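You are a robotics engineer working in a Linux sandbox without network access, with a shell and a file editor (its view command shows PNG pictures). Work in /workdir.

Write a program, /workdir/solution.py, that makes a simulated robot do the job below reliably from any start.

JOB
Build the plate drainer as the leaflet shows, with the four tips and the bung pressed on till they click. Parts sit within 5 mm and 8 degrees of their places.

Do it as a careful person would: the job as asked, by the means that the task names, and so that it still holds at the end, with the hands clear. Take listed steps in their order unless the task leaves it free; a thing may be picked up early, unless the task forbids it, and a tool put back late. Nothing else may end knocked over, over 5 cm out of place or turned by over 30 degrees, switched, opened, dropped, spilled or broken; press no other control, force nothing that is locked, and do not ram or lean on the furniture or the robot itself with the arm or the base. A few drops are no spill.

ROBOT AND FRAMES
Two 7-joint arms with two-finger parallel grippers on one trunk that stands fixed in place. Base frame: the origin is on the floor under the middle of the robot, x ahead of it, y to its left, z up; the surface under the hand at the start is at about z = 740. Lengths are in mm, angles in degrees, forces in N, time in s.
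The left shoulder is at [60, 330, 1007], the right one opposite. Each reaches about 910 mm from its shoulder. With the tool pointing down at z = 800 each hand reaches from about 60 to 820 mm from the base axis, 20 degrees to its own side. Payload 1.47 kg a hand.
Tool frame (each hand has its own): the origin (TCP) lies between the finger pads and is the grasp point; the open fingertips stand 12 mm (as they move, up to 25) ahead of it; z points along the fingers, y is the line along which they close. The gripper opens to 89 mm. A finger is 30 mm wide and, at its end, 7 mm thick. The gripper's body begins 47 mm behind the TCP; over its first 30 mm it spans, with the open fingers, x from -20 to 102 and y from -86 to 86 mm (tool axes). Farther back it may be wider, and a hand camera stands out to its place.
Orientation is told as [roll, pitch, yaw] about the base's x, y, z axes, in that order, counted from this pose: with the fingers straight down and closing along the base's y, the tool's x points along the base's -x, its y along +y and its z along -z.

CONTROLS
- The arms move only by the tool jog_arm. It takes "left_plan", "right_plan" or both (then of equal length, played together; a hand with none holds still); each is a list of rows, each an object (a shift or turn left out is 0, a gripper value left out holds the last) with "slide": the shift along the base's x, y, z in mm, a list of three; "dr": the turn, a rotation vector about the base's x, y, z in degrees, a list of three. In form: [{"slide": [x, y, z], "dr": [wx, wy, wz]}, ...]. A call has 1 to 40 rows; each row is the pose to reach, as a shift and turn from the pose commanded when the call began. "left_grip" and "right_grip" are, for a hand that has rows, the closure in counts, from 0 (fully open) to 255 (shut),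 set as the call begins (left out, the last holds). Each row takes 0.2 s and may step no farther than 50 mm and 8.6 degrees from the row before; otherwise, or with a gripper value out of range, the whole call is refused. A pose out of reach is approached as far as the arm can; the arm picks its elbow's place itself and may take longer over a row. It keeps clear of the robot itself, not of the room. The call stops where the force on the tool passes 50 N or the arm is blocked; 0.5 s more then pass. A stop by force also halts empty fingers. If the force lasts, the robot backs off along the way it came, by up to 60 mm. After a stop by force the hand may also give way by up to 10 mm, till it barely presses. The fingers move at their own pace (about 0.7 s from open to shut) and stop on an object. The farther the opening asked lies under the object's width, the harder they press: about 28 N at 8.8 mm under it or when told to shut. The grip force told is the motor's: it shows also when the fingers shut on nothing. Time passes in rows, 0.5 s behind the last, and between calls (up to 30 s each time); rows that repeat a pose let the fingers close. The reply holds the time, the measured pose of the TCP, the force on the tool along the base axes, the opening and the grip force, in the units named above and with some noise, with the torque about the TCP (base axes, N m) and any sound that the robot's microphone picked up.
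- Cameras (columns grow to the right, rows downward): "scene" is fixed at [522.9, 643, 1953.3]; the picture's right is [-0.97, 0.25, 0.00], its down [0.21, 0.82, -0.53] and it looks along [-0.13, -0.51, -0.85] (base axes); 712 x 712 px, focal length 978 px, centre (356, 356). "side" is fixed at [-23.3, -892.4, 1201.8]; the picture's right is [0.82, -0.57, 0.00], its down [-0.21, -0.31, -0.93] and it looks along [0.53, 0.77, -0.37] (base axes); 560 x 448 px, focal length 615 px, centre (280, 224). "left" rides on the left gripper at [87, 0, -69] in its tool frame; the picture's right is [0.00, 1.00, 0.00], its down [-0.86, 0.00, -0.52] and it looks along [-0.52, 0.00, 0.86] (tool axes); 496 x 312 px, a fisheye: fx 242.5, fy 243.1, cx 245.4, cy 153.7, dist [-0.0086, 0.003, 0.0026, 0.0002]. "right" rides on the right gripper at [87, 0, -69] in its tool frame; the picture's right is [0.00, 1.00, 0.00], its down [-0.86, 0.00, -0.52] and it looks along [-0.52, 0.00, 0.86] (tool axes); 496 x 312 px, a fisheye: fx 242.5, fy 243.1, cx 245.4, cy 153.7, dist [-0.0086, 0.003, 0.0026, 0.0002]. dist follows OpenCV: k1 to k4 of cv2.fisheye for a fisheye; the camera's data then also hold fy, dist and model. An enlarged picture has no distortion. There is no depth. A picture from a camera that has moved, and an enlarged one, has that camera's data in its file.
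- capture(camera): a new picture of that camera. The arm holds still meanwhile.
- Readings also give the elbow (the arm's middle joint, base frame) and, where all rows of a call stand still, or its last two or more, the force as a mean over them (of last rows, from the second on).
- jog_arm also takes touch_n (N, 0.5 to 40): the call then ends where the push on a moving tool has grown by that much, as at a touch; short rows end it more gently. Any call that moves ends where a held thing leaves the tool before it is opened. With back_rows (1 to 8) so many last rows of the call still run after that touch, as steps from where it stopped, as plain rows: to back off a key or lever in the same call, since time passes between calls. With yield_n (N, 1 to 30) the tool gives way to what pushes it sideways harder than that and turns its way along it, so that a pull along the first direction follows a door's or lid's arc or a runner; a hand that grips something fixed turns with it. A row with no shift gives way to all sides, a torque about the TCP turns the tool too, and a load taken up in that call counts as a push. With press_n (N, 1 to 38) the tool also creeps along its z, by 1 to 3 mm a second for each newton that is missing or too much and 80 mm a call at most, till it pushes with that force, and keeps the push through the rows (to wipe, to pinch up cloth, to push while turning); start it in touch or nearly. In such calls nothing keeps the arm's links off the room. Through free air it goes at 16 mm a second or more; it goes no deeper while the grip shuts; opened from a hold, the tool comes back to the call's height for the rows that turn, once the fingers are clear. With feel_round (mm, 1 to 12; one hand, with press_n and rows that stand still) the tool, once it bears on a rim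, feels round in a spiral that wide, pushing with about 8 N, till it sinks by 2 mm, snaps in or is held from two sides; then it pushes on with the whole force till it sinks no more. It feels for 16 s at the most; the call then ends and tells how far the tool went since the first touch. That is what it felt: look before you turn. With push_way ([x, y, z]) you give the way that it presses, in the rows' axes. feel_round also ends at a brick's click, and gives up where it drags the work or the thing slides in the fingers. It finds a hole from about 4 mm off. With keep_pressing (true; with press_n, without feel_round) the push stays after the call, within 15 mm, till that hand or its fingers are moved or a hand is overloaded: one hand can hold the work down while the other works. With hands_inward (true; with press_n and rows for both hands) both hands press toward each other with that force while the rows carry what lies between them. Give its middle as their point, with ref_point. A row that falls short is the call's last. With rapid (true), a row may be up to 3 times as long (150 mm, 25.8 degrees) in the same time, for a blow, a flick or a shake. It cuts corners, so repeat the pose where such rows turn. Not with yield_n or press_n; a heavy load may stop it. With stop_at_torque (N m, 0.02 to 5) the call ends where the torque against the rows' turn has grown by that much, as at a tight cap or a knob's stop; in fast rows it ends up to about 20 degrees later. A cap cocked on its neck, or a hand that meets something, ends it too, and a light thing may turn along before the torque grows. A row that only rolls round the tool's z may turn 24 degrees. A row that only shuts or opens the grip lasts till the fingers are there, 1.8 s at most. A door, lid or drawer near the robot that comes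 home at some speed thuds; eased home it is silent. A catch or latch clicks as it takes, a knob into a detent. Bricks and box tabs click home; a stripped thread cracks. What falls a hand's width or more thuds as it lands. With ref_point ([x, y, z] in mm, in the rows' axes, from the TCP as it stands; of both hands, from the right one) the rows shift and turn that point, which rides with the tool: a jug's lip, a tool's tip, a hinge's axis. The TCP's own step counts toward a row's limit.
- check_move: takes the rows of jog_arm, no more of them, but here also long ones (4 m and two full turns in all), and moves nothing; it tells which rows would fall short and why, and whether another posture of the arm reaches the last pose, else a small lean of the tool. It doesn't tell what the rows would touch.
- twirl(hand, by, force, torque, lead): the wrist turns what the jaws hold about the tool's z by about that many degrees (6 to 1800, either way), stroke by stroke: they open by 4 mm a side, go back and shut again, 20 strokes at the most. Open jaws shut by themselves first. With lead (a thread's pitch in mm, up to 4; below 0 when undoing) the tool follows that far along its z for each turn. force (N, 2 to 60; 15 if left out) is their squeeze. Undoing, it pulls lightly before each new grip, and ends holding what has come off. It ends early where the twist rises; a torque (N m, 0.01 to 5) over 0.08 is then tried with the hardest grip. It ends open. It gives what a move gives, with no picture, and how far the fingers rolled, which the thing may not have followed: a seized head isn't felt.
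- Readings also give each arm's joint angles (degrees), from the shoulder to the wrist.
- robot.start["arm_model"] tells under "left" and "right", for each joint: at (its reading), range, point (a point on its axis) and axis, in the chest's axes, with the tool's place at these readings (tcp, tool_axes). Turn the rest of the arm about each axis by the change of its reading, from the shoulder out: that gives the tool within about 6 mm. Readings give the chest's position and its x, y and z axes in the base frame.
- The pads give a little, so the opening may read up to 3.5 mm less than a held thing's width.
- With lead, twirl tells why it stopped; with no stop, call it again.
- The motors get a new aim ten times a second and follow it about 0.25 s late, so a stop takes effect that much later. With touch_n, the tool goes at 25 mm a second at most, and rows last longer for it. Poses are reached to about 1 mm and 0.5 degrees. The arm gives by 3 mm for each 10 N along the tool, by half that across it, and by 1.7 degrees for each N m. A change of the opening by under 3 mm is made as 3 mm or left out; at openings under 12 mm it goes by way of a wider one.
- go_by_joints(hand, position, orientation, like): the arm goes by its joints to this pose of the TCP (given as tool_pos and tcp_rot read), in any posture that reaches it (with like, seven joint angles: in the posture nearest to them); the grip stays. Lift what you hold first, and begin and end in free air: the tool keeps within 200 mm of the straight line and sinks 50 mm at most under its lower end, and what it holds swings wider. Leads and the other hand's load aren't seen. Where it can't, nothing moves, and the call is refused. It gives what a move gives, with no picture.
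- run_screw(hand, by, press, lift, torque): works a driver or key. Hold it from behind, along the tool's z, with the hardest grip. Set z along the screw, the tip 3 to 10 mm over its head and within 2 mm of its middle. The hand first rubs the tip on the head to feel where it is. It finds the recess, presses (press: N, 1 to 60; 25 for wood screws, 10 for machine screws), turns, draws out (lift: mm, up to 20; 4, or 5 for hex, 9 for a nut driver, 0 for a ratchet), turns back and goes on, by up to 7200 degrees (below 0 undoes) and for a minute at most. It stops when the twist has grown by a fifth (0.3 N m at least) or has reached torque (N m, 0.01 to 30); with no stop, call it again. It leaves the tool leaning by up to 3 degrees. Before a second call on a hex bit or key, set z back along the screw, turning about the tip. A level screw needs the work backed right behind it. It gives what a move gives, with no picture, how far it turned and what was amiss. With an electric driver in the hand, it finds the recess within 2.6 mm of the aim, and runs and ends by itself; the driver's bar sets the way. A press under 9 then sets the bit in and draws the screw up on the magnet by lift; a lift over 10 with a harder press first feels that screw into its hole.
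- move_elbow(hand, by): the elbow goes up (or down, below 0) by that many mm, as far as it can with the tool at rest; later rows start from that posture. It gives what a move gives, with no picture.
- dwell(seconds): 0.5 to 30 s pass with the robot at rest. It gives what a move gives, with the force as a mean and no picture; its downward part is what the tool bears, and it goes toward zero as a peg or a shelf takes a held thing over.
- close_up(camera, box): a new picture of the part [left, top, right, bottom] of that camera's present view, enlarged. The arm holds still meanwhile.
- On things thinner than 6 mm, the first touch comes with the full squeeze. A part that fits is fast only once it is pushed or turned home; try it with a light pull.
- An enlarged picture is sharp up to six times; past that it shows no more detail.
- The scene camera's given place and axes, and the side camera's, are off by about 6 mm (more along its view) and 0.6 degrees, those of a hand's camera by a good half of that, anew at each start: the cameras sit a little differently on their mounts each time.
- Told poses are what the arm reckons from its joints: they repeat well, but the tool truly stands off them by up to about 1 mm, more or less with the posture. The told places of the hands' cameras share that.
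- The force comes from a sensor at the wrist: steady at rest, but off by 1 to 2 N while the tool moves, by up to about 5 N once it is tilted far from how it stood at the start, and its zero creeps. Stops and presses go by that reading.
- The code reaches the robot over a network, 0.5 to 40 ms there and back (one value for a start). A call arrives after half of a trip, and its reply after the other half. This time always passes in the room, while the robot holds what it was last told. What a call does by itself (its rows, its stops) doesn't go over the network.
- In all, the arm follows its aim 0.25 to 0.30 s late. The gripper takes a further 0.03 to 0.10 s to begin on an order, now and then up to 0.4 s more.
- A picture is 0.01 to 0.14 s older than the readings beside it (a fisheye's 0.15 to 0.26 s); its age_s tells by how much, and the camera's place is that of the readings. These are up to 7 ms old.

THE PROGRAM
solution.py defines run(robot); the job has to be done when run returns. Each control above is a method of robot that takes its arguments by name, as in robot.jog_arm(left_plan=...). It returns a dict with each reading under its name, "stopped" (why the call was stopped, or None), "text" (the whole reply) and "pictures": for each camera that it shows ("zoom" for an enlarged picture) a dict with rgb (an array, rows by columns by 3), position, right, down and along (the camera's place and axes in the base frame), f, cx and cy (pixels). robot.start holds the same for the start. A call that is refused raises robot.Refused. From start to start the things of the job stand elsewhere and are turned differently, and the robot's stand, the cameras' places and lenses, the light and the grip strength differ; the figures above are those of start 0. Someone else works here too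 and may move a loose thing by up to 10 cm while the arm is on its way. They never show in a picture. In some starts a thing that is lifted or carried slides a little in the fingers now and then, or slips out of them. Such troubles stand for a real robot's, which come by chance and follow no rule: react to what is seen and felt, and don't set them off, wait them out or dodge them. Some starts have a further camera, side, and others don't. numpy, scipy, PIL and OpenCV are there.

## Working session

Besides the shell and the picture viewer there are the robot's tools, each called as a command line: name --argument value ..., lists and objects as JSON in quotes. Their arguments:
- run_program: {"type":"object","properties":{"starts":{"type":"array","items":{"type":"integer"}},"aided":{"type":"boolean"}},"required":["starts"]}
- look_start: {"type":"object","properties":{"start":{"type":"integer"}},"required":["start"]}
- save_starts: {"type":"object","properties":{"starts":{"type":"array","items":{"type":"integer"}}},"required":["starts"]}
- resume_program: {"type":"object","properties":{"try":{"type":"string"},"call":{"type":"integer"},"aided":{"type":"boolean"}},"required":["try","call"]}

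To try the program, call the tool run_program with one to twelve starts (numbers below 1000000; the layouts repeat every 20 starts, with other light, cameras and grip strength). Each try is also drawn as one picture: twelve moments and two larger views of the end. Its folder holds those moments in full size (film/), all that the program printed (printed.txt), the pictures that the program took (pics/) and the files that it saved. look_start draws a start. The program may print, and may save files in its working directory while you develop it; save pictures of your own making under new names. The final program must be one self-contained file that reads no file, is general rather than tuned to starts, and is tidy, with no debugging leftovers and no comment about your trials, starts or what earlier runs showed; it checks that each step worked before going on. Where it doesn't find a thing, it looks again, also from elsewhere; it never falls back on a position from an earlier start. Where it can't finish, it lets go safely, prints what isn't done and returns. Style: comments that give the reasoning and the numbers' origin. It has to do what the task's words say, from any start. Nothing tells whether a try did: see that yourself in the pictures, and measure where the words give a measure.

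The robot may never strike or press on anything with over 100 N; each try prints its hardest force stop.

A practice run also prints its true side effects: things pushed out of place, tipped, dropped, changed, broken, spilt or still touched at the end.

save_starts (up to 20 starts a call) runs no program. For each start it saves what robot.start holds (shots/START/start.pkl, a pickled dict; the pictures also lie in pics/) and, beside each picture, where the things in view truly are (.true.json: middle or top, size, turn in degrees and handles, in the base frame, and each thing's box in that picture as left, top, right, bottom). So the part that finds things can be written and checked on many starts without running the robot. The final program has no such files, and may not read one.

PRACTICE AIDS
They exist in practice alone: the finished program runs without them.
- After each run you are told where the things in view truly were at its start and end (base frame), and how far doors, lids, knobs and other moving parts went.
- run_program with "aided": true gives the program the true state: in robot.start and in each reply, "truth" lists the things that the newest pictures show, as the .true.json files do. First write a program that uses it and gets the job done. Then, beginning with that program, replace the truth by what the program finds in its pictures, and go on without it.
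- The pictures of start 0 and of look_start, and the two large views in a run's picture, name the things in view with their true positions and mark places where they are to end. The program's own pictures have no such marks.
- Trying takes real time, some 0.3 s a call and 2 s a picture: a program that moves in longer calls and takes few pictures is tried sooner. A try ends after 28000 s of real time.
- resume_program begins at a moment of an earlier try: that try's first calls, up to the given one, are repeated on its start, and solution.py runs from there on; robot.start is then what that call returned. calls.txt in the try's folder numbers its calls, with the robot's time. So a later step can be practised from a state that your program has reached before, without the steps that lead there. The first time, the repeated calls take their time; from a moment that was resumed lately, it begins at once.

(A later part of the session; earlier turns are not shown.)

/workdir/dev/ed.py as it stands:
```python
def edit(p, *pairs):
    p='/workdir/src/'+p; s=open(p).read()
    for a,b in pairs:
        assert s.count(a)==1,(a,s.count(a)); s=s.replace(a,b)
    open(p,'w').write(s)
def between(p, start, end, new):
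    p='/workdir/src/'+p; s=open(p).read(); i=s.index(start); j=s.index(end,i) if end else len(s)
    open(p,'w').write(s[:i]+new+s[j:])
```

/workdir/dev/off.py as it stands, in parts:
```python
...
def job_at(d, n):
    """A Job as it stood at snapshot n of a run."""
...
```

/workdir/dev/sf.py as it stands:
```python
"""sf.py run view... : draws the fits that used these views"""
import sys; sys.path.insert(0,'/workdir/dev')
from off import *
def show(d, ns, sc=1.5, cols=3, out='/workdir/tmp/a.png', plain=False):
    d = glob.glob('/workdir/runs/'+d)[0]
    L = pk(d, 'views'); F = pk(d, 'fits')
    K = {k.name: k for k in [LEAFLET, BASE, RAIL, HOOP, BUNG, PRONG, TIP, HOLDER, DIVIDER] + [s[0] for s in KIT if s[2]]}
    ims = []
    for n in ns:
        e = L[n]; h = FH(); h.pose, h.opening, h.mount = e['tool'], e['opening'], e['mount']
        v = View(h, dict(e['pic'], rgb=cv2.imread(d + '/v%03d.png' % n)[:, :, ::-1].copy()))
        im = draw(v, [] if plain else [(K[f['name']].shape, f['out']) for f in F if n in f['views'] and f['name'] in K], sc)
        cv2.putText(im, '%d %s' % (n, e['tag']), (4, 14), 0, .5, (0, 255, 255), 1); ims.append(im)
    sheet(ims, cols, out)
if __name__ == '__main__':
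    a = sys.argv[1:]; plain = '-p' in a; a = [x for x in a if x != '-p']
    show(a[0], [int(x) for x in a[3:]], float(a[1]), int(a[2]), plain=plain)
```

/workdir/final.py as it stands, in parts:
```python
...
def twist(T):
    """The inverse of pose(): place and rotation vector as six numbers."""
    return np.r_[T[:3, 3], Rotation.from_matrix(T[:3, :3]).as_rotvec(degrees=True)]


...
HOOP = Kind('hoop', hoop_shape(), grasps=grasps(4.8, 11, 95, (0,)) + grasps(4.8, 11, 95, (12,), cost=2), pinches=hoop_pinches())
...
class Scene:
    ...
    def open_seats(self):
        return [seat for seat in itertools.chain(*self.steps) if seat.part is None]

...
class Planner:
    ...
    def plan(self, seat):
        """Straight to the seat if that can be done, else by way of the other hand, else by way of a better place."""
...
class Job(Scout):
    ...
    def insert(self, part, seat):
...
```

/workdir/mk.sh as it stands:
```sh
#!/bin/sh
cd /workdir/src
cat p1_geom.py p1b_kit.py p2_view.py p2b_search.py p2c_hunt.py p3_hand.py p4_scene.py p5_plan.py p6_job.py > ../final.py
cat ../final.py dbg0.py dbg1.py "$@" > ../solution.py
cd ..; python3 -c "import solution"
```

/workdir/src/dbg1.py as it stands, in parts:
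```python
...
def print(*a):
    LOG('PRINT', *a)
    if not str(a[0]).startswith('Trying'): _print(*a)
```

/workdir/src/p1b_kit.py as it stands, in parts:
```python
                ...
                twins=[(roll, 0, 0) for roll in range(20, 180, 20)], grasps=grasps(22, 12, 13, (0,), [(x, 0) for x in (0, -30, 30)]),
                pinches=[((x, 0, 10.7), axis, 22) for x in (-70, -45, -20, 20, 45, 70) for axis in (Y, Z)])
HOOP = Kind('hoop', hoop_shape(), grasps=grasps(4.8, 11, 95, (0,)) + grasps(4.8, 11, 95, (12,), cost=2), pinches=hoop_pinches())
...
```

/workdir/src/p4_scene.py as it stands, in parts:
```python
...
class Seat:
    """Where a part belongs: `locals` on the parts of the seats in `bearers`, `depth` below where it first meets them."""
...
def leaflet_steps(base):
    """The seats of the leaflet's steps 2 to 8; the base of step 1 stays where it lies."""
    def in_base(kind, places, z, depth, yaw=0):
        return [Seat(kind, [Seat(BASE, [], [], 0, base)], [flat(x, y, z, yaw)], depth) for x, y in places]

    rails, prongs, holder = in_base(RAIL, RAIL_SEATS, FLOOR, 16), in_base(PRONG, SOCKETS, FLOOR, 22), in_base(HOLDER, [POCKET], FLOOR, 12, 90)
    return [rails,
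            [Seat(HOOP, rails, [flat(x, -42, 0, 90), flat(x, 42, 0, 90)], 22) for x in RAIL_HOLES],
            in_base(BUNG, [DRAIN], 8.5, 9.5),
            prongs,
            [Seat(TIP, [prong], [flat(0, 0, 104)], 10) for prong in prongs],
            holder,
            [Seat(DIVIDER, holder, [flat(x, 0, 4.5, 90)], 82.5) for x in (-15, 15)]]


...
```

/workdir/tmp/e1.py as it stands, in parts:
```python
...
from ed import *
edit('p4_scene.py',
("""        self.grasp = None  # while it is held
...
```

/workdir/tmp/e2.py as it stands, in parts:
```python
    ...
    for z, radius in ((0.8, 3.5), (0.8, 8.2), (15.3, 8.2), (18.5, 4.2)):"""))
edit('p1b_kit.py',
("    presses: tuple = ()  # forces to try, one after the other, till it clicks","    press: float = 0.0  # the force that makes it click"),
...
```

```bash
cd /workdir; L=runs/020_start11/log.txt; grep -n "search\|== find_again\|== plan\|   plan" $L | tail -32 | cut -c1-200 | head -24; n=$(grep -n "== find_again" $L | sed -n 2p | cut -d: -f1); sed -n "$((n-24)),$((n+1))p" $L | cut -c1-200
```

```text
369:== plan hoop t=352
371:   plan left cost 2.8 lean 0 at [574.0, 166.0, 744.0] w 4.8 world lean 0  0.0s
434:== plan hoop t=407
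436:   plan left cost 1.7 lean 0 at [609.0, 165.0, 744.0] w 4.8 world lean 0  0.0s
500:== plan bung t=471
502:   plan left cost 3.6 lean 15 at [373.0, -295.0, 739.0] w 24 world lean 15  0.5s
536:== plan prong t=508
538:   plan right cost 2.4 lean 0 at [588.0, -297.0, 744.0] w 10 world lean 0  0.0s
554:== find_again base t=526
567:  search grey 16.3 [('1.49/0.61', [441, 76, 738, 0, 0, 67])]
597:== plan prong t=578
599:   plan right cost 2.0 lean 0 at [544.0, -299.0, 744.0] w 10 world lean 0  0.0s
628:== plan prong t=605
630:   plan right cost 2.0 lean 0 at [500.0, -299.0, 744.0] w 10 world lean 0  0.0s
663:== plan prong t=632
665:   plan right cost 1.0 lean 0 at [456.0, -300.0, 744.0] w 10 world lean 0  0.0s
694:== plan tip t=656
696:   plan left cost 2.0 lean 0 at [686.0, 214.0, 740.0] w 16.8 world lean 0  0.4s
713:== find_again base t=677
725:  search grey 16.3 [('1.30/0.57', [351, -29, 738, 0, 0, 59])]
741:  search grey 16.3 [('1.36/0.57', [351, -29, 738, 0, 0, 59])]
751:== find_again base t=753
763:  search grey 16.3 [('1.21/0.57', [304, -107, 739, 0, 0, 74])]
779:  search grey 16.3 [('1.31/0.56', [305, -108, 738, 0, 0, 74])]
   r t653.3 n2 [329.3, -15.5, 852.4] hd52 ln0 miss [-0.1, 0.1, 0.0, 0.0, 0.0, -0.0] F [-0.6, 0.1, 0.5] op 22.5 st351 el1300 j7 -2  
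   r t654.8 n5 [329.0, -15.4, 882.3] hd52 ln0 miss [-0.2, -0.2, 0.1, 0.0, 0.0, -0.0] F [-0.3, 0.4, 0.1] op 22.9 st359 el1303 j7 -4  
   r t655.8 n2 [329.0, -15.0, 909.1] hd52 ln0 miss [0.2, -0.3, -0.1, 0.0, 0.1, 0.0] F [-0.5, 0.3, 0.2] op 22.9 st369 el1304 j7 -5  
   look v132 right insert prong
     fit prong [132] sup 0.91 n 95 [-0.1, -0.3, 0.0, 0.2, 0.0, 0.0]
== plan tip t=656
   snap 17
   plan left cost 2.0 lean 0 at [686.0, 214.0, 740.0] w 16.8 world lean 0  0.4s
== pick tip t=656
   r t659.4 n13 [329.9, -500.0, 1030.1] hd-30 ln0 miss [-0.1, 0.0, -0.1, 0.4, 0.2, -0.1] F [-0.7, 0.3, 0.3] op 22.9 st363 el1281 j7 5  
   l t662.5 n12 [685.4, 213.5, 909.0] hd-15 ln0 miss [-0.4, 0.4, 0.0, -0.0, -0.4, -0.1] F [0.7, 0.1, -0.1] op 28.8 st582 el1122 j7 24  
   look v133 left pick tip
     fit tip [133] sup 0.93 n 91 [0.2, 0.4, 0.0, -0.0, -0.0, -0.0]
   l t664.1 n5 [686.3, 213.6, 813.6] hd-15 ln0 miss [0.3, 0.5, 0.2, -0.0, 0.1, -0.1] F [0.4, 0.0, 0.0] op 28.8 st563 el1088 j7 27  
   look v134 left pick tip
     fit tip [134] sup 0.93 n 90 [-0.2, -1.2, -0.1, 0.0, -0.0, -0.0]
   l t665.4 n3 [685.6, 213.1, 793.8] hd-15 ln0 miss [-0.3, -0.1, -0.1, -0.0, 0.1, -0.1] F [0.4, 0.3, -0.1] op 28.8 st561 el1080 j7 27  
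   l t667.5 n8 [685.9, 212.9, 769.3] hd-15 ln0 miss [0.0, 0.0, 0.3, -0.0, 0.1, -0.0] F [0.7, 0.3, 0.2] op 28.8 st560 el1069 j7 28 {'touch_n': 4} 
   l t668.9 n2 [685.9, 212.9, 769.3] hd-15 ln0 miss [0.0, 0.0, 0.2, -0.0, 0.0, -0.1] F [0.6, 0.0, 0.3] op 16.8 st560 el1069 j7 28  
== insert tip t=669
   l t674.2 n21 [421.2, 23.8, 822.8] hd-49 ln0 miss [0.3, -1.8, -1.8, -0.1, 0.1, 0.0] F [4.2, 2.9, 2.0] op 16.8 st402 el1127 j7 36  
   l t676.8 n10 [328.1, -15.8, 905.3] hd-53 ln0 miss [-0.4, 1.8, 1.8, 0.1, -0.1, -0.0] F [1.1, 0.2, 0.0] op 16.8 st390 el1162 j7 42  
   look v135 left insert tip
     fit base [135] sup 0.09 n 387 [4.2, -1.3, 0.2, 0.0, 0.0, -1.1]
== find_again base t=677
== survey  t=677
```

```bash
cd /workdir; ls runs/020_start11/film runs/020_start11 | head -30; python3 - <<'EOF'
import cv2,glob,numpy as np
F=sorted(glob.glob('/workdir/runs/020_start11/film/*'))
print(F)
ims=[cv2.imread(f) for f in F[7:11]]
cv2.imwrite('/workdir/tmp/a.png',np.hstack([cv2.resize(i,(500,500)) for i in ims]))
EOF
```

```text
runs/020_start11:
calls.txt
film
film.png
fits.pks
log.txt
pics
printed.txt
snaps.pks
solution.py
v000.png
v001.png
v002.png
v003.png
v004.png
v005.png
v006.png
v007.png
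v008.png
v009.png
v010.png
v011.png
v012.png
v013.png
v014.png
v015.png
v016.png
v017.png
v018.png
v019.png
['/workdir/runs/020_start11/film/00_0s.png', '/workdir/runs/020_start11/film/01_39s.png', '/workdir/runs/020_start11/film/02_66s.png', '/workdir/runs/020_start11/film/03_144s.png', '/workdir/runs/020_start11/film/04_184s.png', '/workdir/runs/020_start11/film/05_258s.png', '/workdir/runs/020_start11/film/06_330s.png', '/workdir/runs/020_start11/film/07_464s.png', '/workdir/runs/020_start11/film/08_587s.png', '/workdir/runs/020_start11/film/09_823s.png', '/workdir/runs/020_start11/film/10_966s.png', '/workdir/runs/020_start11/film/11_1100s.png']
```

View /workdir/tmp/a.png

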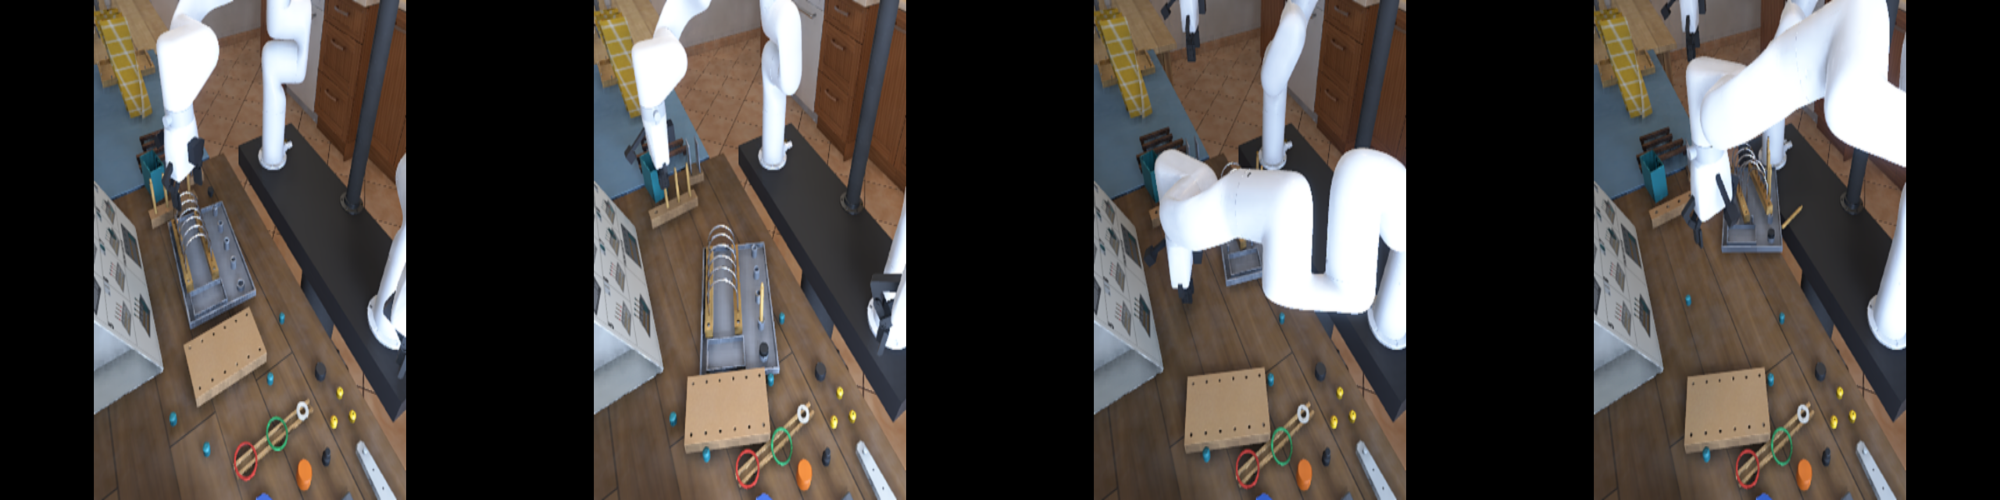

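```bash
cd /workdir; python3 - <<'EOF'
import sys; sys.path.insert(0,'dev')
from ed import *
edit('p4_scene.py',("Seat(HOOP, rails, [","Seat(HOOP, list(rails), ["))
EOF
cat tmp/v4.py tmp/u7.py; L=runs/020_start24/log.txt; n=$(grep -n "== insert rail" $L | head -1 | cut -d: -f1); sed -n "$((n-2)),$((n+32))p" $L | cut -c1-200;  python3 dev/sf.py 020_start24 1 4 24 25 26 27 28 29 30
```

```text
import sys; sys.path.insert(0,'dev')
from mock import *
rng=np.random.default_rng(int(sys.argv[1]))
REST={'rail':[(90,0,0)],'hoop':[(90,0,0)],'bung':[(90,0,0),(180,0,0)],'prong':[(90,0,0)],'tip':[(90,0,0),(180,0,0)],'holder':[(90,0,0),(0,90,0)],'divider':[(90,0,0)]}
sts=sorted(int(f[9:-4]) for f in glob.glob('tmp/scene*.pkl'))
for name in sys.argv[3:] or REST:
  out=[]
  for rep in range(int(sys.argv[2])):
    st=rng.choice(sts); j=scene_job(st); m=mock(j); kind=KINDS[name]; seats=list(itertools.chain(*j.scene.steps))
    seat=rng.choice([s for s in seats if s.kind is kind])
    for s in seats[:seats.index(seat)]: s.take(j.scene.loose(s.kind)[0])
    part=j.scene.loose(kind)[0]; ter=j.scene.terrain(part); r=REST[name][rep%len(REST[name])]
    while 1:
        p=part.middle+rng.random()*(seat.pose[:3,3]-part.middle)+rng.normal(size=3)*50
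        T=flat(*p[:2],800,rng.uniform(0,360))@pose(turn=r)@pose(-kind.shape.middle)
        P=apply(T,kind.shape.skin(4)); h=read(ter,P)
        if np.ptp(h)<1 and h.max()<770 and read(j.scene.safe,p): break
    T=raised(T,h.max()+(h.max()>741)-P[:,2].min()); j.note(part,T); t=time.time(); log=[]
    plan=j.planner.plan
    def pl(seat):
        p=plan(seat); log.append('%s%d%s(%.0f)'%(p.hand.name[0],tilt_of(p.part.pose@p.grasp.tool@DOWN)+.1,'H%d/%d'%(tilt_of(p.via@p.grasp.tool@DOWN),tilt_of(p.via@p.second.tool@DOWN)) if p.taker else 'S' if p.via is not None else '',p.cost)); return p
    j.planner.plan=pl
    try:
        for k in range(6):
            if seat.part is None: j.advance(seat)
    except Trouble as e: log.append('**'+str(e)[:25]+str(np.round(T[:3,3])))
    if seat.part is None:
        im=cv2.resize(cv2.cvtColor(np.clip((ter-740)*1.8+40,0,255).astype(np.uint8),cv2.COLOR_GRAY2BGR),None,fx=4,fy=4,interpolation=0)
        for q in (apply(T,kind.shape.edges[:,:3])[:,:2]-GRID[0,0])/CELL*4+2: cv2.circle(im,q.astype(int),1,(0,0,255),-1)
        c=((T[:2,3]-GRID[0,0])/CELL*4).astype(int); im=cv2.copyMakeBorder(im,200,200,200,200,0)[c[1]:c[1]+400,c[0]:c[0]+400]
        im=np.ascontiguousarray(np.transpose(im,(1,0,2))[::-1,::-1]); cv2.putText(im,'%s s%d %d'%(name,st,max(r)),(5,15),0,.5,(0,255,255)); cv2.imwrite('tmp/f_%s_%s_%d.png'%(name,sys.argv[1],rep),im)
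    out.append('s%d/%d:'%(st,max(r))+'>'.join(log)+' %.0fs'%(time.time()-t))
  print(name,' | '.join(out),flush=True)
# dry run of the planner on the surveyed scenes
import sys; sys.path.insert(0,'dev')
from off import *
def scene_job(st):
    b,K=pickle.load(open('tmp/scene%d.pkl'%st,'rb'));r=Rb();r.start=pickle.load(open('shots/%d/start.pkl'%st,'rb'));j=Job(r)
    j.base=Thing(BASE,b);T_=j.scene.things;T_.append(j.base)
    for n,T in K:
        t=Thing(KINDS[n],T);T_.append(t)
        for k,_,part,slots in KIT[3:6]:
            if k.name==n: T_+=[Thing(part,flat(x,y,4),t) for x,y in slots]
    paint(j.scene.safe, np.vstack([t.points for t in T_]), 1); j.scene.steps=leaflet_steps(j.base); return j
if __name__=='__main__':
  for f in sorted(glob.glob('tmp/scene*.pkl'),key=lambda f:int(f[9:-4]))[int(sys.argv[1])::2]:
    st=int(f[9:-4]); j=scene_job(st); out=[]; t=time.time()
    for seat in itertools.chain(*j.scene.steps):
        try: p=j.planner.plan(seat);part=p.part;out.append('%s%s%d(%.0f)'%(seat.kind.name[:2],p.hand.name[0].upper(),tilt_of(p.part.pose@p.grasp.tool@DOWN)+.1,p.cost)+('w' if p.grasp.width==3 else '')+('H' if p.taker else 'S' if p.via is not None else ''))
        except Trouble: out.append('**%s**'%seat.kind.name);part=j.scene.loose(seat.kind)[0]
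        seat.take(part)
    print(st,' '.join(out),'%.0fs'%(time.time()-t))
   l t123.7 n6 [263.3, -120.0, 778.3] hd-100 ln0 miss [-0.5, -0.1, 0.2, -0.0, -0.1, -0.0] F [0.0, 0.1, 0.2] op 34.1 st419 el1256 j7 -23 {'touch_n': 4} 
   l t124.8 n2 [263.2, -120.4, 778.3] hd-101 ln0 miss [0.1, -0.0, 0.1, -0.1, 0.4, 0.1] F [-0.1, 0.2, 1.3] op 22.0 st417 el1256 j7 -24  
== insert rail t=125
   l t128.0 n19 [358.2, -37.3, 815.6] hd-95 ln0 miss [89.3, 113.7, 1.2, -0.0, 0.4, 7.1] F [0.3, 0.6, 0.2] op 0.0 st400 el1278 j7 -37  ['stopped in row 10 (left hand): the held thing left the tool; the
!! TROUBLE in insert the left hand did not arrive (stopped in row 10 (left hand): the held thing left the tool; the commanded pose is now the measured one)
PRINT Trying again: the left hand did not arrive (stopped in row 10 (left hand): the held thing left the tool; the commanded pose is now the measured one).
== locate rail t=128
   snap 1
   l t129.6 n5 [358.1, -37.0, 909.3] hd-95 ln0 miss [-0.3, 0.1, -0.2, 0.0, 0.0, 0.0] F [-0.3, 0.4, 0.0] op 0.0 st423 el1295 j7 -42  
   l t132.6 n12 [318.2, 66.4, 912.7] hd-180 ln15 miss [-0.5, 0.0, -0.6, 0.1, 0.2, -0.0] F [0.2, 0.2, 0.7] op 88.4 st377 el1304 j7 -147  
   look v024 left locate rail
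   l t134.6 n7 [319.5, -90.0, 908.3] hd-140 ln0 miss [0.9, -0.2, 0.7, 0.0, -0.4, 0.0] F [0.1, 0.2, 0.3] op 88.4 st444 el1289 j7 -78  
   look v025 left locate rail
   l t138.0 n14 [398.3, -87.1, 909.4] hd-40 ln0 miss [0.2, 0.4, -0.4, -0.1, 0.1, -0.1] F [-0.1, 0.7, 0.3] op 88.4 st484 el1274 j7 14  
   look v026 left locate rail
   l t140.8 n11 [396.7, 13.6, 908.9] hd40 ln0 miss [0.6, -0.0, 0.1, -0.1, -0.1, -0.2] F [-0.1, -0.1, 0.4] op 88.4 st413 el1298 j7 84  
   look v027 left locate rail
   guesses [('0.80', [346, -72, 755]), ('0.76', [343, -75, 764]), ('0.74', [342, -64, 763]), ('0.70', [346, -95, 760]), ('0.70', [345, -58, 756])]
     fallen rail [24, 25, 26, 27] sup 0.65 n 1067 [346.8, -72.2, 753.0] tilt 112
     fallen rail [24, 25, 26, 27] sup 0.54 n 979 [341.0, -70.9, 768.1] tilt 112
     fallen rail [24, 25, 26, 27] sup 0.58 n 1078 [340.9, -69.4, 768.2] tilt 69
     fallen rail [24, 25, 26, 27] sup 0.58 n 1053 [348.0, -94.1, 753.2] tilt 68
     fallen rail [24, 25, 26, 27] sup 0.59 n 1092 [346.2, -59.5, 753.0] tilt 112
     fallen rail [24, 25, 26, 27] sup 0.22 n 1092 [356.8, -36.8, 788.0] tilt 14
     fallen rail [24, 25, 26, 27] sup 0.04 n 1034 [266.8, -121.3, 749.5] tilt 2
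     fallen rail [24, 25, 26, 27] sup 0.05 n 946 [470.0, 58.4, 760.4] tilt 3
     fallen rail [24, 25, 26, 27] sup 0.27 n 759 [376.1, 54.6, 753.3] tilt 27
   l t148.6 n2 [384.9, -21.0, 909.2] hd40 ln0 miss [-0.0, -0.0, -0.2, -0.0, -0.1, -0.1] F [-0.1, 0.3, 0.6] op 88.4 st429 el1294 j7 88  
   look v028 left locate rail
   l t152.6 n17 [372.1, -131.2, 909.2] hd-80 ln0 miss [0.3, 0.1, -0.2, 0.2, 0.0, 0.1] F [0.3, 0.3, 0.2] op 88.4 st503 el1264 j7 -18  
   look v029 left locate rail
   l t156.0 n14 [288.5, -35.0, 909.0] hd-180 ln0 miss [0.7, 0.1, 0.0, 0.1, 0.1, -0.0] F [0.1, 0.1, -0.1] op 88.4 st385 el1302 j7 -124  
   look v030 left locate rail
     fallen rail [28, 29, 30] sup 0.66 n 835 [343.4, -72.9, 751.1] tilt 85
     fallen rail [28, 29, 30] sup 0.66 n 835 [343.4, -72.9, 751.1] tilt 85
```

View /workdir/tmp/a.png

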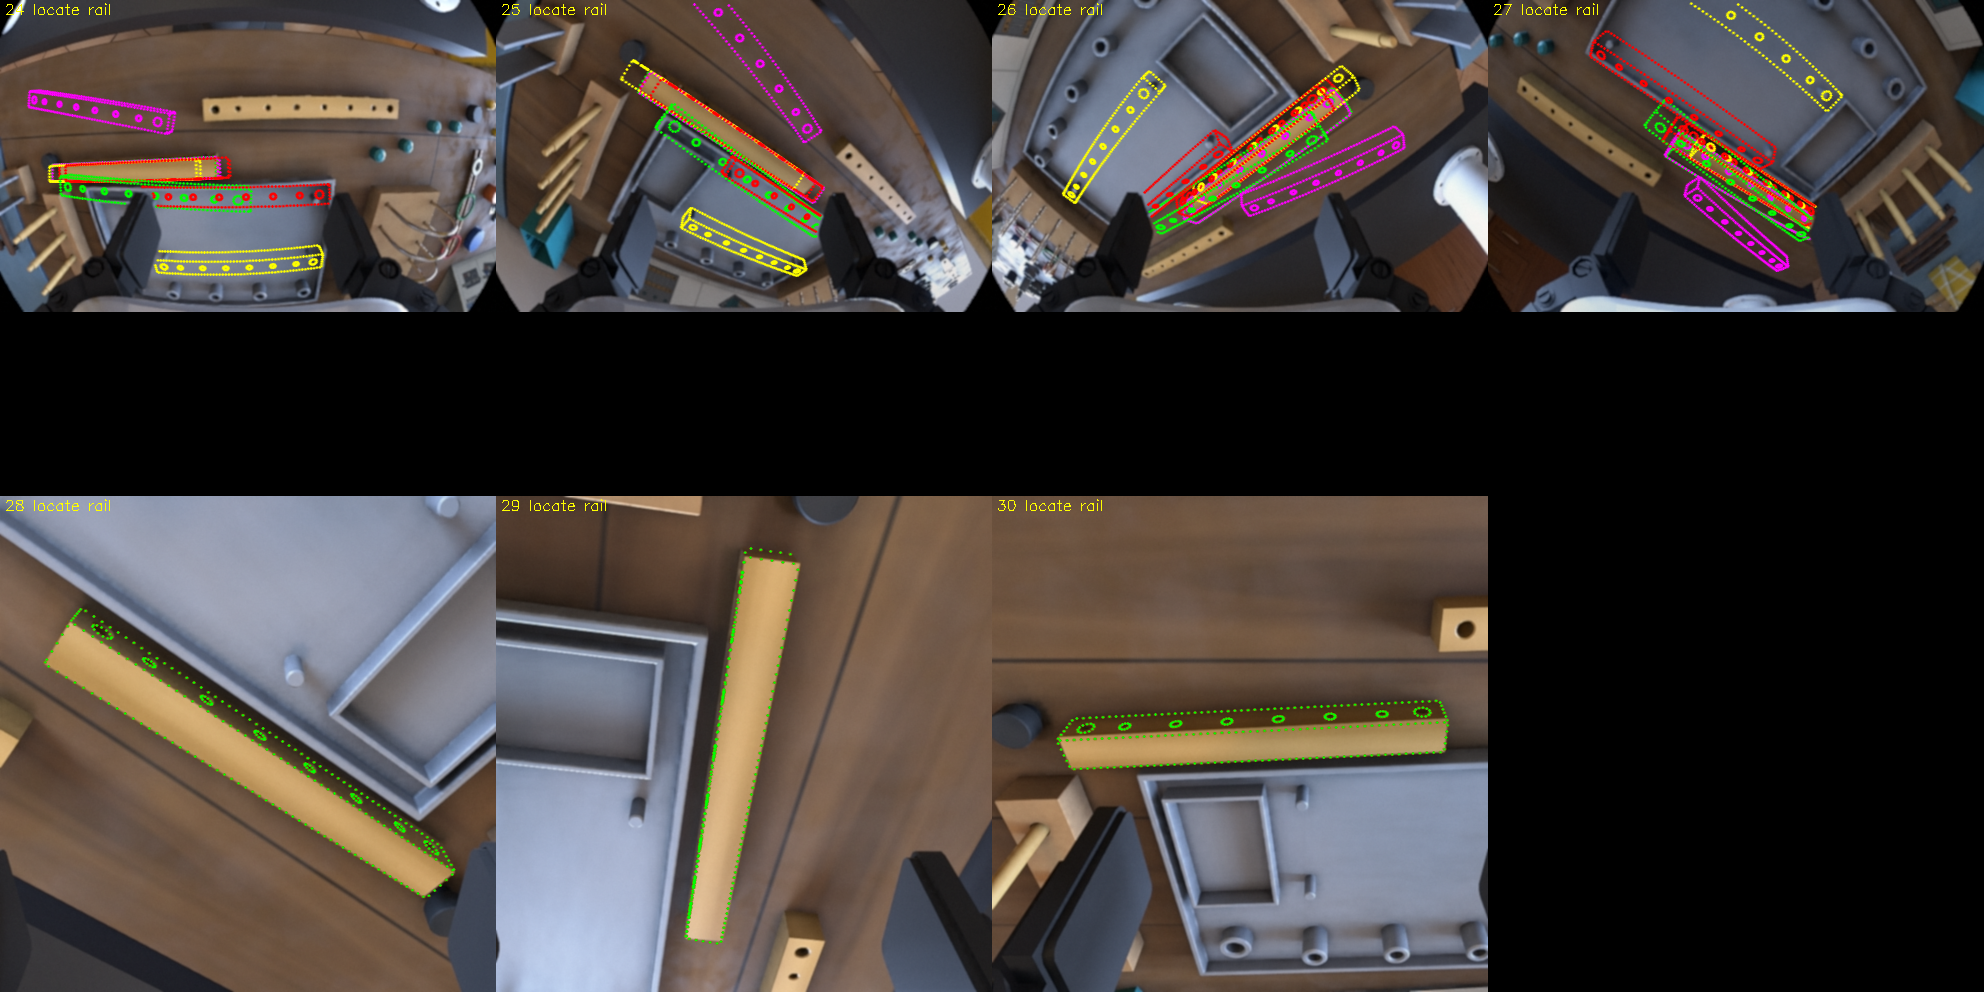

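```bash
cd /workdir; for s in 17 19 23; do L=runs/020_start$s/log.txt; grep -n -B3 "stopped in row.*held thing left" $L | grep -v "TROUBLE\|PRINT\|^--" | cut -c1-150; grep FOUND $L; done; L=runs/020_start16/log.txt; grep "search dark" $L; n=$(grep -n "== pick bung" $L | head -1 | cut -d: -f1); sed -n "$((n-1)),$((n+30))p" $L | cut -c1-160 | grep -v "^   [lr] t"
```

```text
649-   r t557.2 n7 [411.8, 293.3, 771.2] hd60 ln12 miss [0.2, 0.2, -0.3, 0.1, 0.1, -0.1] F [0.0, 0.4, -0.3] op 28.8 st590 el1126 j7 14 {'touch_n': 4} 
650-   r t558.4 n2 [411.8, 293.4, 771.3] hd60 ln12 miss [0.2, 0.0, -0.2, 0.1, 0.0, -0.0] F [0.0, 0.5, -0.3] op 16.8 st590 el1126 j7 14  
651-== insert tip t=558
652:   r t562.7 n21 [409.4, 45.7, 792.2] hd60 ln12 miss [98.8, -62.0, 14.3, 1.0, 0.1, -4.5] F [-0.2, 0.6, -0.2] op 0.0 st388 el1263 j7 0  ['stopped in
   FOUND tip [404.0, 91.0, 748.0] tilt 92 fallen
646-   r t538.8 n2 [372.0, 261.9, 771.3] hd60 ln12 miss [0.3, 0.3, -0.3, 0.1, -0.1, -0.1] F [0.5, 0.9, 0.0] op 16.8 st544 el1172 j7 15  
647-== insert tip t=539
648-   r t544.3 n21 [325.8, -116.7, 785.3] hd43 ln12 miss [-0.1, 0.1, 0.0, 0.2, 0.1, 0.2] F [0.2, 0.5, -0.7] op 16.8 st216 el1304 j7 -18  
649:   r t545.8 n21 [375.3, -204.9, 803.4] hd31 ln12 miss [-212.0, -5.1, 63.5, 3.3, 0.1, -14.1] F [0.4, 0.6, 0.0] op 0.0 st216 el1304 j7 -22  ['stoppe
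   FOUND tip [374.0, -127.0, 748.0] tilt 92 fallen
   FOUND tip [333.0, 25.0, 749.0] tilt 1 standing
218-   l t223.9 n7 [536.0, 180.4, 864.1] hd-89 ln0 miss [-0.1, 0.3, 0.1, 0.0, 0.0, -0.1] F [0.1, -0.2, -0.5] op 16.0 st435 el1275 j7 -60 {'touch_n': 4
219-   l t225.0 n2 [536.0, 180.4, 864.2] hd-89 ln0 miss [-0.1, 0.2, -0.0, 0.0, -0.1, -0.0] F [0.1, -0.2, -0.4] op 4.8 st436 el1275 j7 -60  
220-== insert hoop t=225
221:   l t227.1 n21 [535.9, 180.4, 902.7] hd-89 ln0 miss [44.6, -263.9, 2.8, -0.0, -0.0, 87.1] F [0.0, 0.0, -0.3] op 0.0 st446 el1284 j7 -64  ['stoppe
296-   l t283.5 n7 [502.8, 179.5, 864.6] hd-89 ln0 miss [0.2, -0.6, -0.1, -0.2, 0.0, -0.1] F [-0.3, -0.2, -0.2] op 16.0 st406 el1289 j7 -65 {'touch_n'
297-   l t284.9 n2 [502.9, 179.5, 864.7] hd-90 ln0 miss [0.1, -0.4, -0.1, -0.1, 0.0, 0.1] F [-0.1, -0.2, -0.2] op 4.8 st406 el1289 j7 -65  
298-== insert hoop t=285
299:   l t286.8 n21 [502.1, 179.7, 902.8] hd-89 ln0 miss [10.5, -231.9, 3.0, -0.2, -0.2, 87.2] F [0.1, -0.1, -0.5] op 0.0 st417 el1295 j7 -68  ['stopp
   FOUND hoop [537.0, 180.0, 797.0] tilt 2 fallen
   FOUND hoop [501.0, 180.0, 797.0] tilt 2 fallen
  search dark 21 [('1.34/0.56', [461, -224, 739, 0, 0, 0])]
   plan right cost 2.4 lean 0 at [461.0, -224.0, 739.0] w 24 world lean 0  0.1s
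== pick bung t=309
   look v070 right pick bung
     fit bung [70] sup 0.90 n 92 [-0.4, 0.6, -0.0, -0.0, 0.0, -0.0]
   look v071 right pick bung
     fit bung [71] sup 0.12 n 99 [-0.6, 1.0, -0.0, -0.0, -0.0, -0.0]
!! TROUBLE in pick the bung is not where it was
PRINT Trying again: the bung is not where it was.
== locate bung t=318
   snap 9
   look v072 right locate bung
   look v073 right locate bung
   look v074 right locate bung
   look v075 right locate bung
   guesses [('0.61', [434, -276, 749])]
     fallen bung [72, 73, 74, 75] sup 0.55 n 459 [433.6, -277.6, 750.8] tilt 90
     fallen bung [72, 73, 74, 75] sup 0.03 n 401 [460.6, -223.3, 751.0] tilt 3
     fallen bung [72, 73, 74, 75] sup 0.03 n 402 [460.8, -223.8, 750.6] tilt 2
   look v076 right locate bung
   look v077 right locate bung
   look v078 right locate bung
```

```bash
cd /workdir; python3 - <<'EOF'
import sys; sys.path.insert(0,'dev')
from ed import *
edit('p1b_kit.py',("pinches=[((x, 0, 10.7), axis, 22) for x in (-70, -45, -20, 20, 45, 70) for axis in (Y, Z)])",
"""pinches=[((x, 0, 10.7) + off * (Y + Z - axis), axis, 22)
                         for x in (-95, -70, -45, -20, 20, 45, 70, 95) for axis in (Y, Z) for off in (0, 8, -8)])"""))
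EOF
cat > tmp/w6.py <<'EOF'
import sys; sys.path.insert(0,'/workdir/dev')
from off import *
j,S=job_at('/workdir/runs/'+sys.argv[1],int(sys.argv[2]))
seat=j.scene.open_seats()[0]; t=time.time(); p=j.planner.plan(seat); print(p.cost,p.hand.name,twist(p.grasp.tool),p.taker,p.via is not None,time.time()-t)
EOF
python3 tmp/w6.py 020_start24 2; rm tmp/f_*.png; (python3 tmp/v4.py 1 20 rail prong holder bung > tmp/o0 2>&1 & python3 tmp/v4.py 2 20 tip hoop divider > tmp/o1 2>&1; wait); cat tmp/o0 tmp/o1
```

```text
9.039197940308322 left [ -91.52  -21.06   10.7    15.61 -119.33 -119.33] <off.Hand object at 0x7ff570c68a50> True 0.4998631477355957
rail s7/90:r0H45/45(9) 1s | s0/90:l0H45/45(6) 1s | s0/90:l0H45/45(6) 1s | s3/90:l0H45/45(7) 1s | s9/90:r0H45/45(6) 1s | s7/90:r0H45/45(6) 1s | s1/90:l0H45/45(9) 1s | s0/90:r0H45/45(7) 1s | s5/90:l0H45/45(8) 1s | s10/90:l0H45/45(7) 1s | s5/90:r0H45/45(7) 1s | s13/90:r0H45/45(7) 1s | s7/90:r0H45/45(7) 1s | s1/90:r15H45/45(13) 4s | s13/90:r0H45/45(7) 1s | s2/90:r0H45/45(8) 1s | s12/90:l0H45/45(8) 1s | s0/90:r0H45/45(8) 1s | s11/90:l15H45/45(8) 2s | s5/90:l0H45/45(8) 1s
prong s13/90:r0H50/50(9) 1s | s7/90:r0H45/45(8) 1s | s1/90:r0H45/45(12) 2s | s3/90:r0H50/50(16) 2s | s1/90:r0H45/45(9) 1s | s7/90:r0H45/45(11) 1s | s11/90:r15H37/37(13) 1s | s3/90:**no hand can get at the pr[ 568. -108.  752.] 11s | s13/90:l0H32/32(17) 6s | s13/90:**no hand can get at the pr[ 555. -174.  745.] 1s | s1/90:**no hand can get at the pr[ 418. -139.  745.] 2s | s10/90:**no hand can get at the pr[ 594. -126.  753.] 14s | s12/90:**no hand can get at the pr[ 624. -116.  752.] 12s | s10/90:r0H49/49(11) 2s | s13/90:**no hand can get at the pr[589.  88. 753.] 13s | s11/90:**no hand can get at the pr[363.  52. 745.] 3s | s3/90:**no hand can get at the pr[ 492. -327.  745.]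 2s | s11/90:**no hand can get at the pr[ 503. -265.  745.] 2s | s3/90:l0S(2)>l0H44/44(8) 9s | s7/90:r0H45/45(9) 1s
holder s10/90:r15H37/37(11) 5s | s11/90:r0H44/44(7) 1s | s5/90:**no hand can get at the ho[ 622. -318.  768.] 14s | s2/90:r0H52/52(11) 5s | s5/90:**no hand can get at the ho[ 621. -353.  768.] 15s | s5/90:r0H52/52(10) 4s | s2/90:**no hand can get at the ho[ 691. -420.  768.] 19s | s3/90:r60(15) 1s | s13/90:r15H37/37(13) 7s | s0/90:r0H44/44(8) 1s | s7/90:r15H37/37(11) 6s | s1/90:r60(15) 1s | s13/90:r15H37/37(14) 11s | s7/90:r60(10) 1s | s10/90:r15H37/37(11) 5s | s10/90:r15H44/44(8) 1s | s7/90:r15H46/46(14) 10s | s7/90:r0H44/44(7) 1s | s2/90:r15H37/37(13) 6s | s1/90:r60(15) 1s
bung s2/90:l30H59/59(14) 1s | s7/180:r0H82/82(23) 13s | s12/90:l15H44/44(18) 3s | s11/180:r15H79/79(20) 13s | s5/90:**no hand can get at the bu[ 588. -326.  752.] 2s | s9/180:r0H83/83(26) 10s | s12/90:l0S(11)>l0H45/45(9) 8s | s3/180:l28H75/75(18) 9s | s9/90:l15S(15)>r6(7) 12s | s10/180:l0H83/83(19) 10s | s0/90:l15H52/52(9) 2s | s9/180:r15H77/77(18) 8s | s3/90:l0H44/44(9) 2s | s2/180:l30H74/74(18) 5s | s1/90:l0H44/44(10) 2s | s2/180:l45H67/67(20) 3s | s13/90:l15H37/37(10) 2s | s2/180:l15H75/75(21) 8s | s13/90:l15H52/52(9) 2s | s1/180:r28H76/76(18) 8s
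tip s12/90:r15H41/41(16) 9s | s2/180:l15S(12)>r0H55/55(12) 21s | s12/90:l0H44/44(14) 6s | s12/180:l15H77/77(19) 10s | s7/90:l15H53/53(17) 8s | s7/180:r0H90/90(25) 16s | s3/90:l0S(9)>r0H44/44(12) 40s | s2/180:l15S(12)>r0H55/55(12) 25s | s13/90:l15H53/53(16) 3s | s10/180:l15S(12)>r15H62/62(11) 23s | s2/90:r15S(21)>l0H44/44(12) 18s | s9/180:l15S(12)>l15H62/62(12) 25s | s12/90:**no hand can get at the ti[635. -17. 755.] 11s | s5/180:r30H74/74(25) 12s | s2/90:l15H53/53(17) 13s | s5/180:l15S(12)>l15H62/62(11) 32s | s11/90:**no hand can get at the ti[526. -68. 756.] 18s | s2/180:l15S(11)>r0H55/55(12) 29s | s2/90:l15H41/41(14) 3s | s3/180:l15S(12)>r0H55/55(10) 33s
hoop s3/90:l0H45/45(11) 2s | s12/90:l0H44/44(10) 1s | s12/90:**no hand can get at the ho[582. 181. 742.] 1s | s11/90:l0H45/45(15) 7s | s12/90:**no hand can get at the ho[612. 169. 742.] 2s | s7/90:**no hand can get at the ho[193. 324. 742.] 1s | s13/90:l0H44/44(9) 1s | s5/90:l0H44/44(14) 1s | s11/90:l0H44/44(15) 8s | s2/90:l0H44/44(9) 1s | s10/90:r0H45/45(9) 1s | s2/90:l0H45/45(14) 7s | s0/90:l0H44/44(9) 1s | s11/90:l0H44/44(10) 1s | s1/90:l0H44/44(10) 1s | s3/90:r0H45/45(10) 1s | s10/90:l0H44/44(14) 8s | s7/90:r0H45/45(17) 1s | s1/90:r0H45/45(13) 1s | s7/90:r0H45/45(14) 2s
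divider s13/90:r0H45/45(11) 1s | s9/90:r0H52/52(11) 1s | s10/90:l0H44/44(11) 1s | s11/90:r0H45/45(15) 1s | s11/90:l15H37/37(13) 1s | s9/90:r0H45/45(14) 1s | s0/90:r0H45/45(15) 1s | s13/90:r0H45/45(11) 1s | s10/90:l0H44/44(12) 1s | s12/90:r0H45/45(13) 2s | s5/90:r0H45/45(14) 2s | s12/90:l0H44/44(12) 1s | s10/90:r0H45/45(14) 2s | s13/90:r0H45/45(9) 1s | s13/90:r0H45/45(11) 1s | s13/90:r0H45/45(9) 1s | s1/90:r0H45/45(11) 1s | s1/90:r0H45/45(9) 1s | s5/90:r0H45/45(13) 1s | s7/90:l0H44/44(8) 1s
```

```bash
cd /workdir && ./mk.sh && wc -l src/*.py && ls tmp | head -80 && cat tmp/v4.py
```

```text
    32 src/dbg0.py
    72 src/dbg1.py
    15 src/e_drop.py
    17 src/e_lean.py
    25 src/e_meet.py
    15 src/e_press.py
    11 src/e_slide.py
    38 src/e_survey.py
   366 src/p1_geom.py
   127 src/p1b_kit.py
   195 src/p2_view.py
   133 src/p2b_search.py
   111 src/p2c_hunt.py
   152 src/p3_hand.py
   184 src/p4_scene.py
   221 src/p5_plan.py
   598 src/p6_job.py
  2312 total
a.png
a0.png
a1.png
b.png
b1.png
b2.png
basefit.pkl
basefitL.pkl
cal5.pkl
cal8.pkl
e1.py
e2.py
episodes.pkl
f_bung_1_4.png
f_holder_1_2.png
f_holder_1_4.png
f_holder_1_6.png
f_hoop_2_2.png
f_hoop_2_4.png
f_hoop_2_5.png
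f_prong_1_10.png
f_prong_1_11.png
f_prong_1_12.png
f_prong_1_14.png
f_prong_1_15.png
f_prong_1_16.png
f_prong_1_17.png
f_prong_1_7.png
f_prong_1_9.png
f_tip_2_12.png
f_tip_2_16.png
fing.pkl
h1.py
h2.py
h3.py
o0
o1
s34.png
scene0.pkl
scene1.pkl
scene10.pkl
scene11.pkl
scene12.pkl
scene13.pkl
scene2.pkl
scene3.pkl
scene5.pkl
scene7.pkl
scene9.pkl
scenes0.png
scenes1.png
scenes2.png
scenes3.png
scenes4.png
t1.py
t2.py
t3.py
t4.py
t5.py
t6.py
t7.py
u1.py
u2.py
u3.py
u4.py
u5.py
u6.py
u7.py
v1.py
v2.py
v3.py
v4.py
w1.py
w2.py
w3.py
w4.py
w5.py
w6.py
import sys; sys.path.insert(0,'dev')
from mock import *
rng=np.random.default_rng(int(sys.argv[1]))
REST={'rail':[(90,0,0)],'hoop':[(90,0,0)],'bung':[(90,0,0),(180,0,0)],'prong':[(90,0,0)],'tip':[(90,0,0),(180,0,0)],'holder':[(90,0,0),(0,90,0)],'divider':[(90,0,0)]}
sts=sorted(int(f[9:-4]) for f in glob.glob('tmp/scene*.pkl'))
for name in sys.argv[3:] or REST:
  out=[]
  for rep in range(int(sys.argv[2])):
    st=rng.choice(sts); j=scene_job(st); m=mock(j); kind=KINDS[name]; seats=list(itertools.chain(*j.scene.steps))
    seat=rng.choice([s for s in seats if s.kind is kind])
    for s in seats[:seats.index(seat)]: s.take(j.scene.loose(s.kind)[0])
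    part=j.scene.loose(kind)[0]; ter=j.scene.terrain(part); r=REST[name][rep%len(REST[name])]
    while 1:
        p=part.middle+rng.random()*(seat.pose[:3,3]-part.middle)+rng.normal(size=3)*50
        T=flat(*p[:2],800,rng.uniform(0,360))@pose(turn=r)@pose(-kind.shape.middle)
        P=apply(T,kind.shape.skin(4)); h=read(ter,P)
        if np.ptp(h)<1 and h.max()<770 and read(j.scene.safe,p): break
    T=raised(T,h.max()+(h.max()>741)-P[:,2].min()); j.note(part,T); t=time.time(); log=[]
    plan=j.planner.plan
    def pl(seat):
        p=plan(seat); log.append('%s%d%s(%.0f)'%(p.hand.name[0],tilt_of(p.part.pose@p.grasp.tool@DOWN)+.1,'H%d/%d'%(tilt_of(p.via@p.grasp.tool@DOWN),tilt_of(p.via@p.second.tool@DOWN)) if p.taker else 'S' if p.via is not None else '',p.cost)); return p
    j.planner.plan=pl
    try:
        for k in range(6):
            if seat.part is None: j.advance(seat)
    except Trouble as e: log.append('**'+str(e)[:25]+str(np.round(T[:3,3])))
    if seat.part is None:
        im=cv2.resize(cv2.cvtColor(np.clip((ter-740)*1.8+40,0,255).astype(np.uint8),cv2.COLOR_GRAY2BGR),None,fx=4,fy=4,interpolation=0)
        for q in (apply(T,kind.shape.edges[:,:3])[:,:2]-GRID[0,0])/CELL*4+2: cv2.circle(im,q.astype(int),1,(0,0,255),-1)
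        c=((T[:2,3]-GRID[0,0])/CELL*4).astype(int); im=cv2.copyMakeBorder(im,200,200,200,200,0)[c[1]:c[1]+400,c[0]:c[0]+400]
        im=np.ascontiguousarray(np.transpose(im,(1,0,2))[::-1,::-1]); cv2.putText(im,'%s s%d %d'%(name,st,max(r)),(5,15),0,.5,(0,255,255)); cv2.imwrite('tmp/f_%s_%s_%d.png'%(name,sys.argv[1],rep),im)
    out.append('s%d/%d:'%(st,max(r))+'>'.join(log)+' %.0fs'%(time.time()-t))
  print(name,' | '.join(out),flush=True)
```

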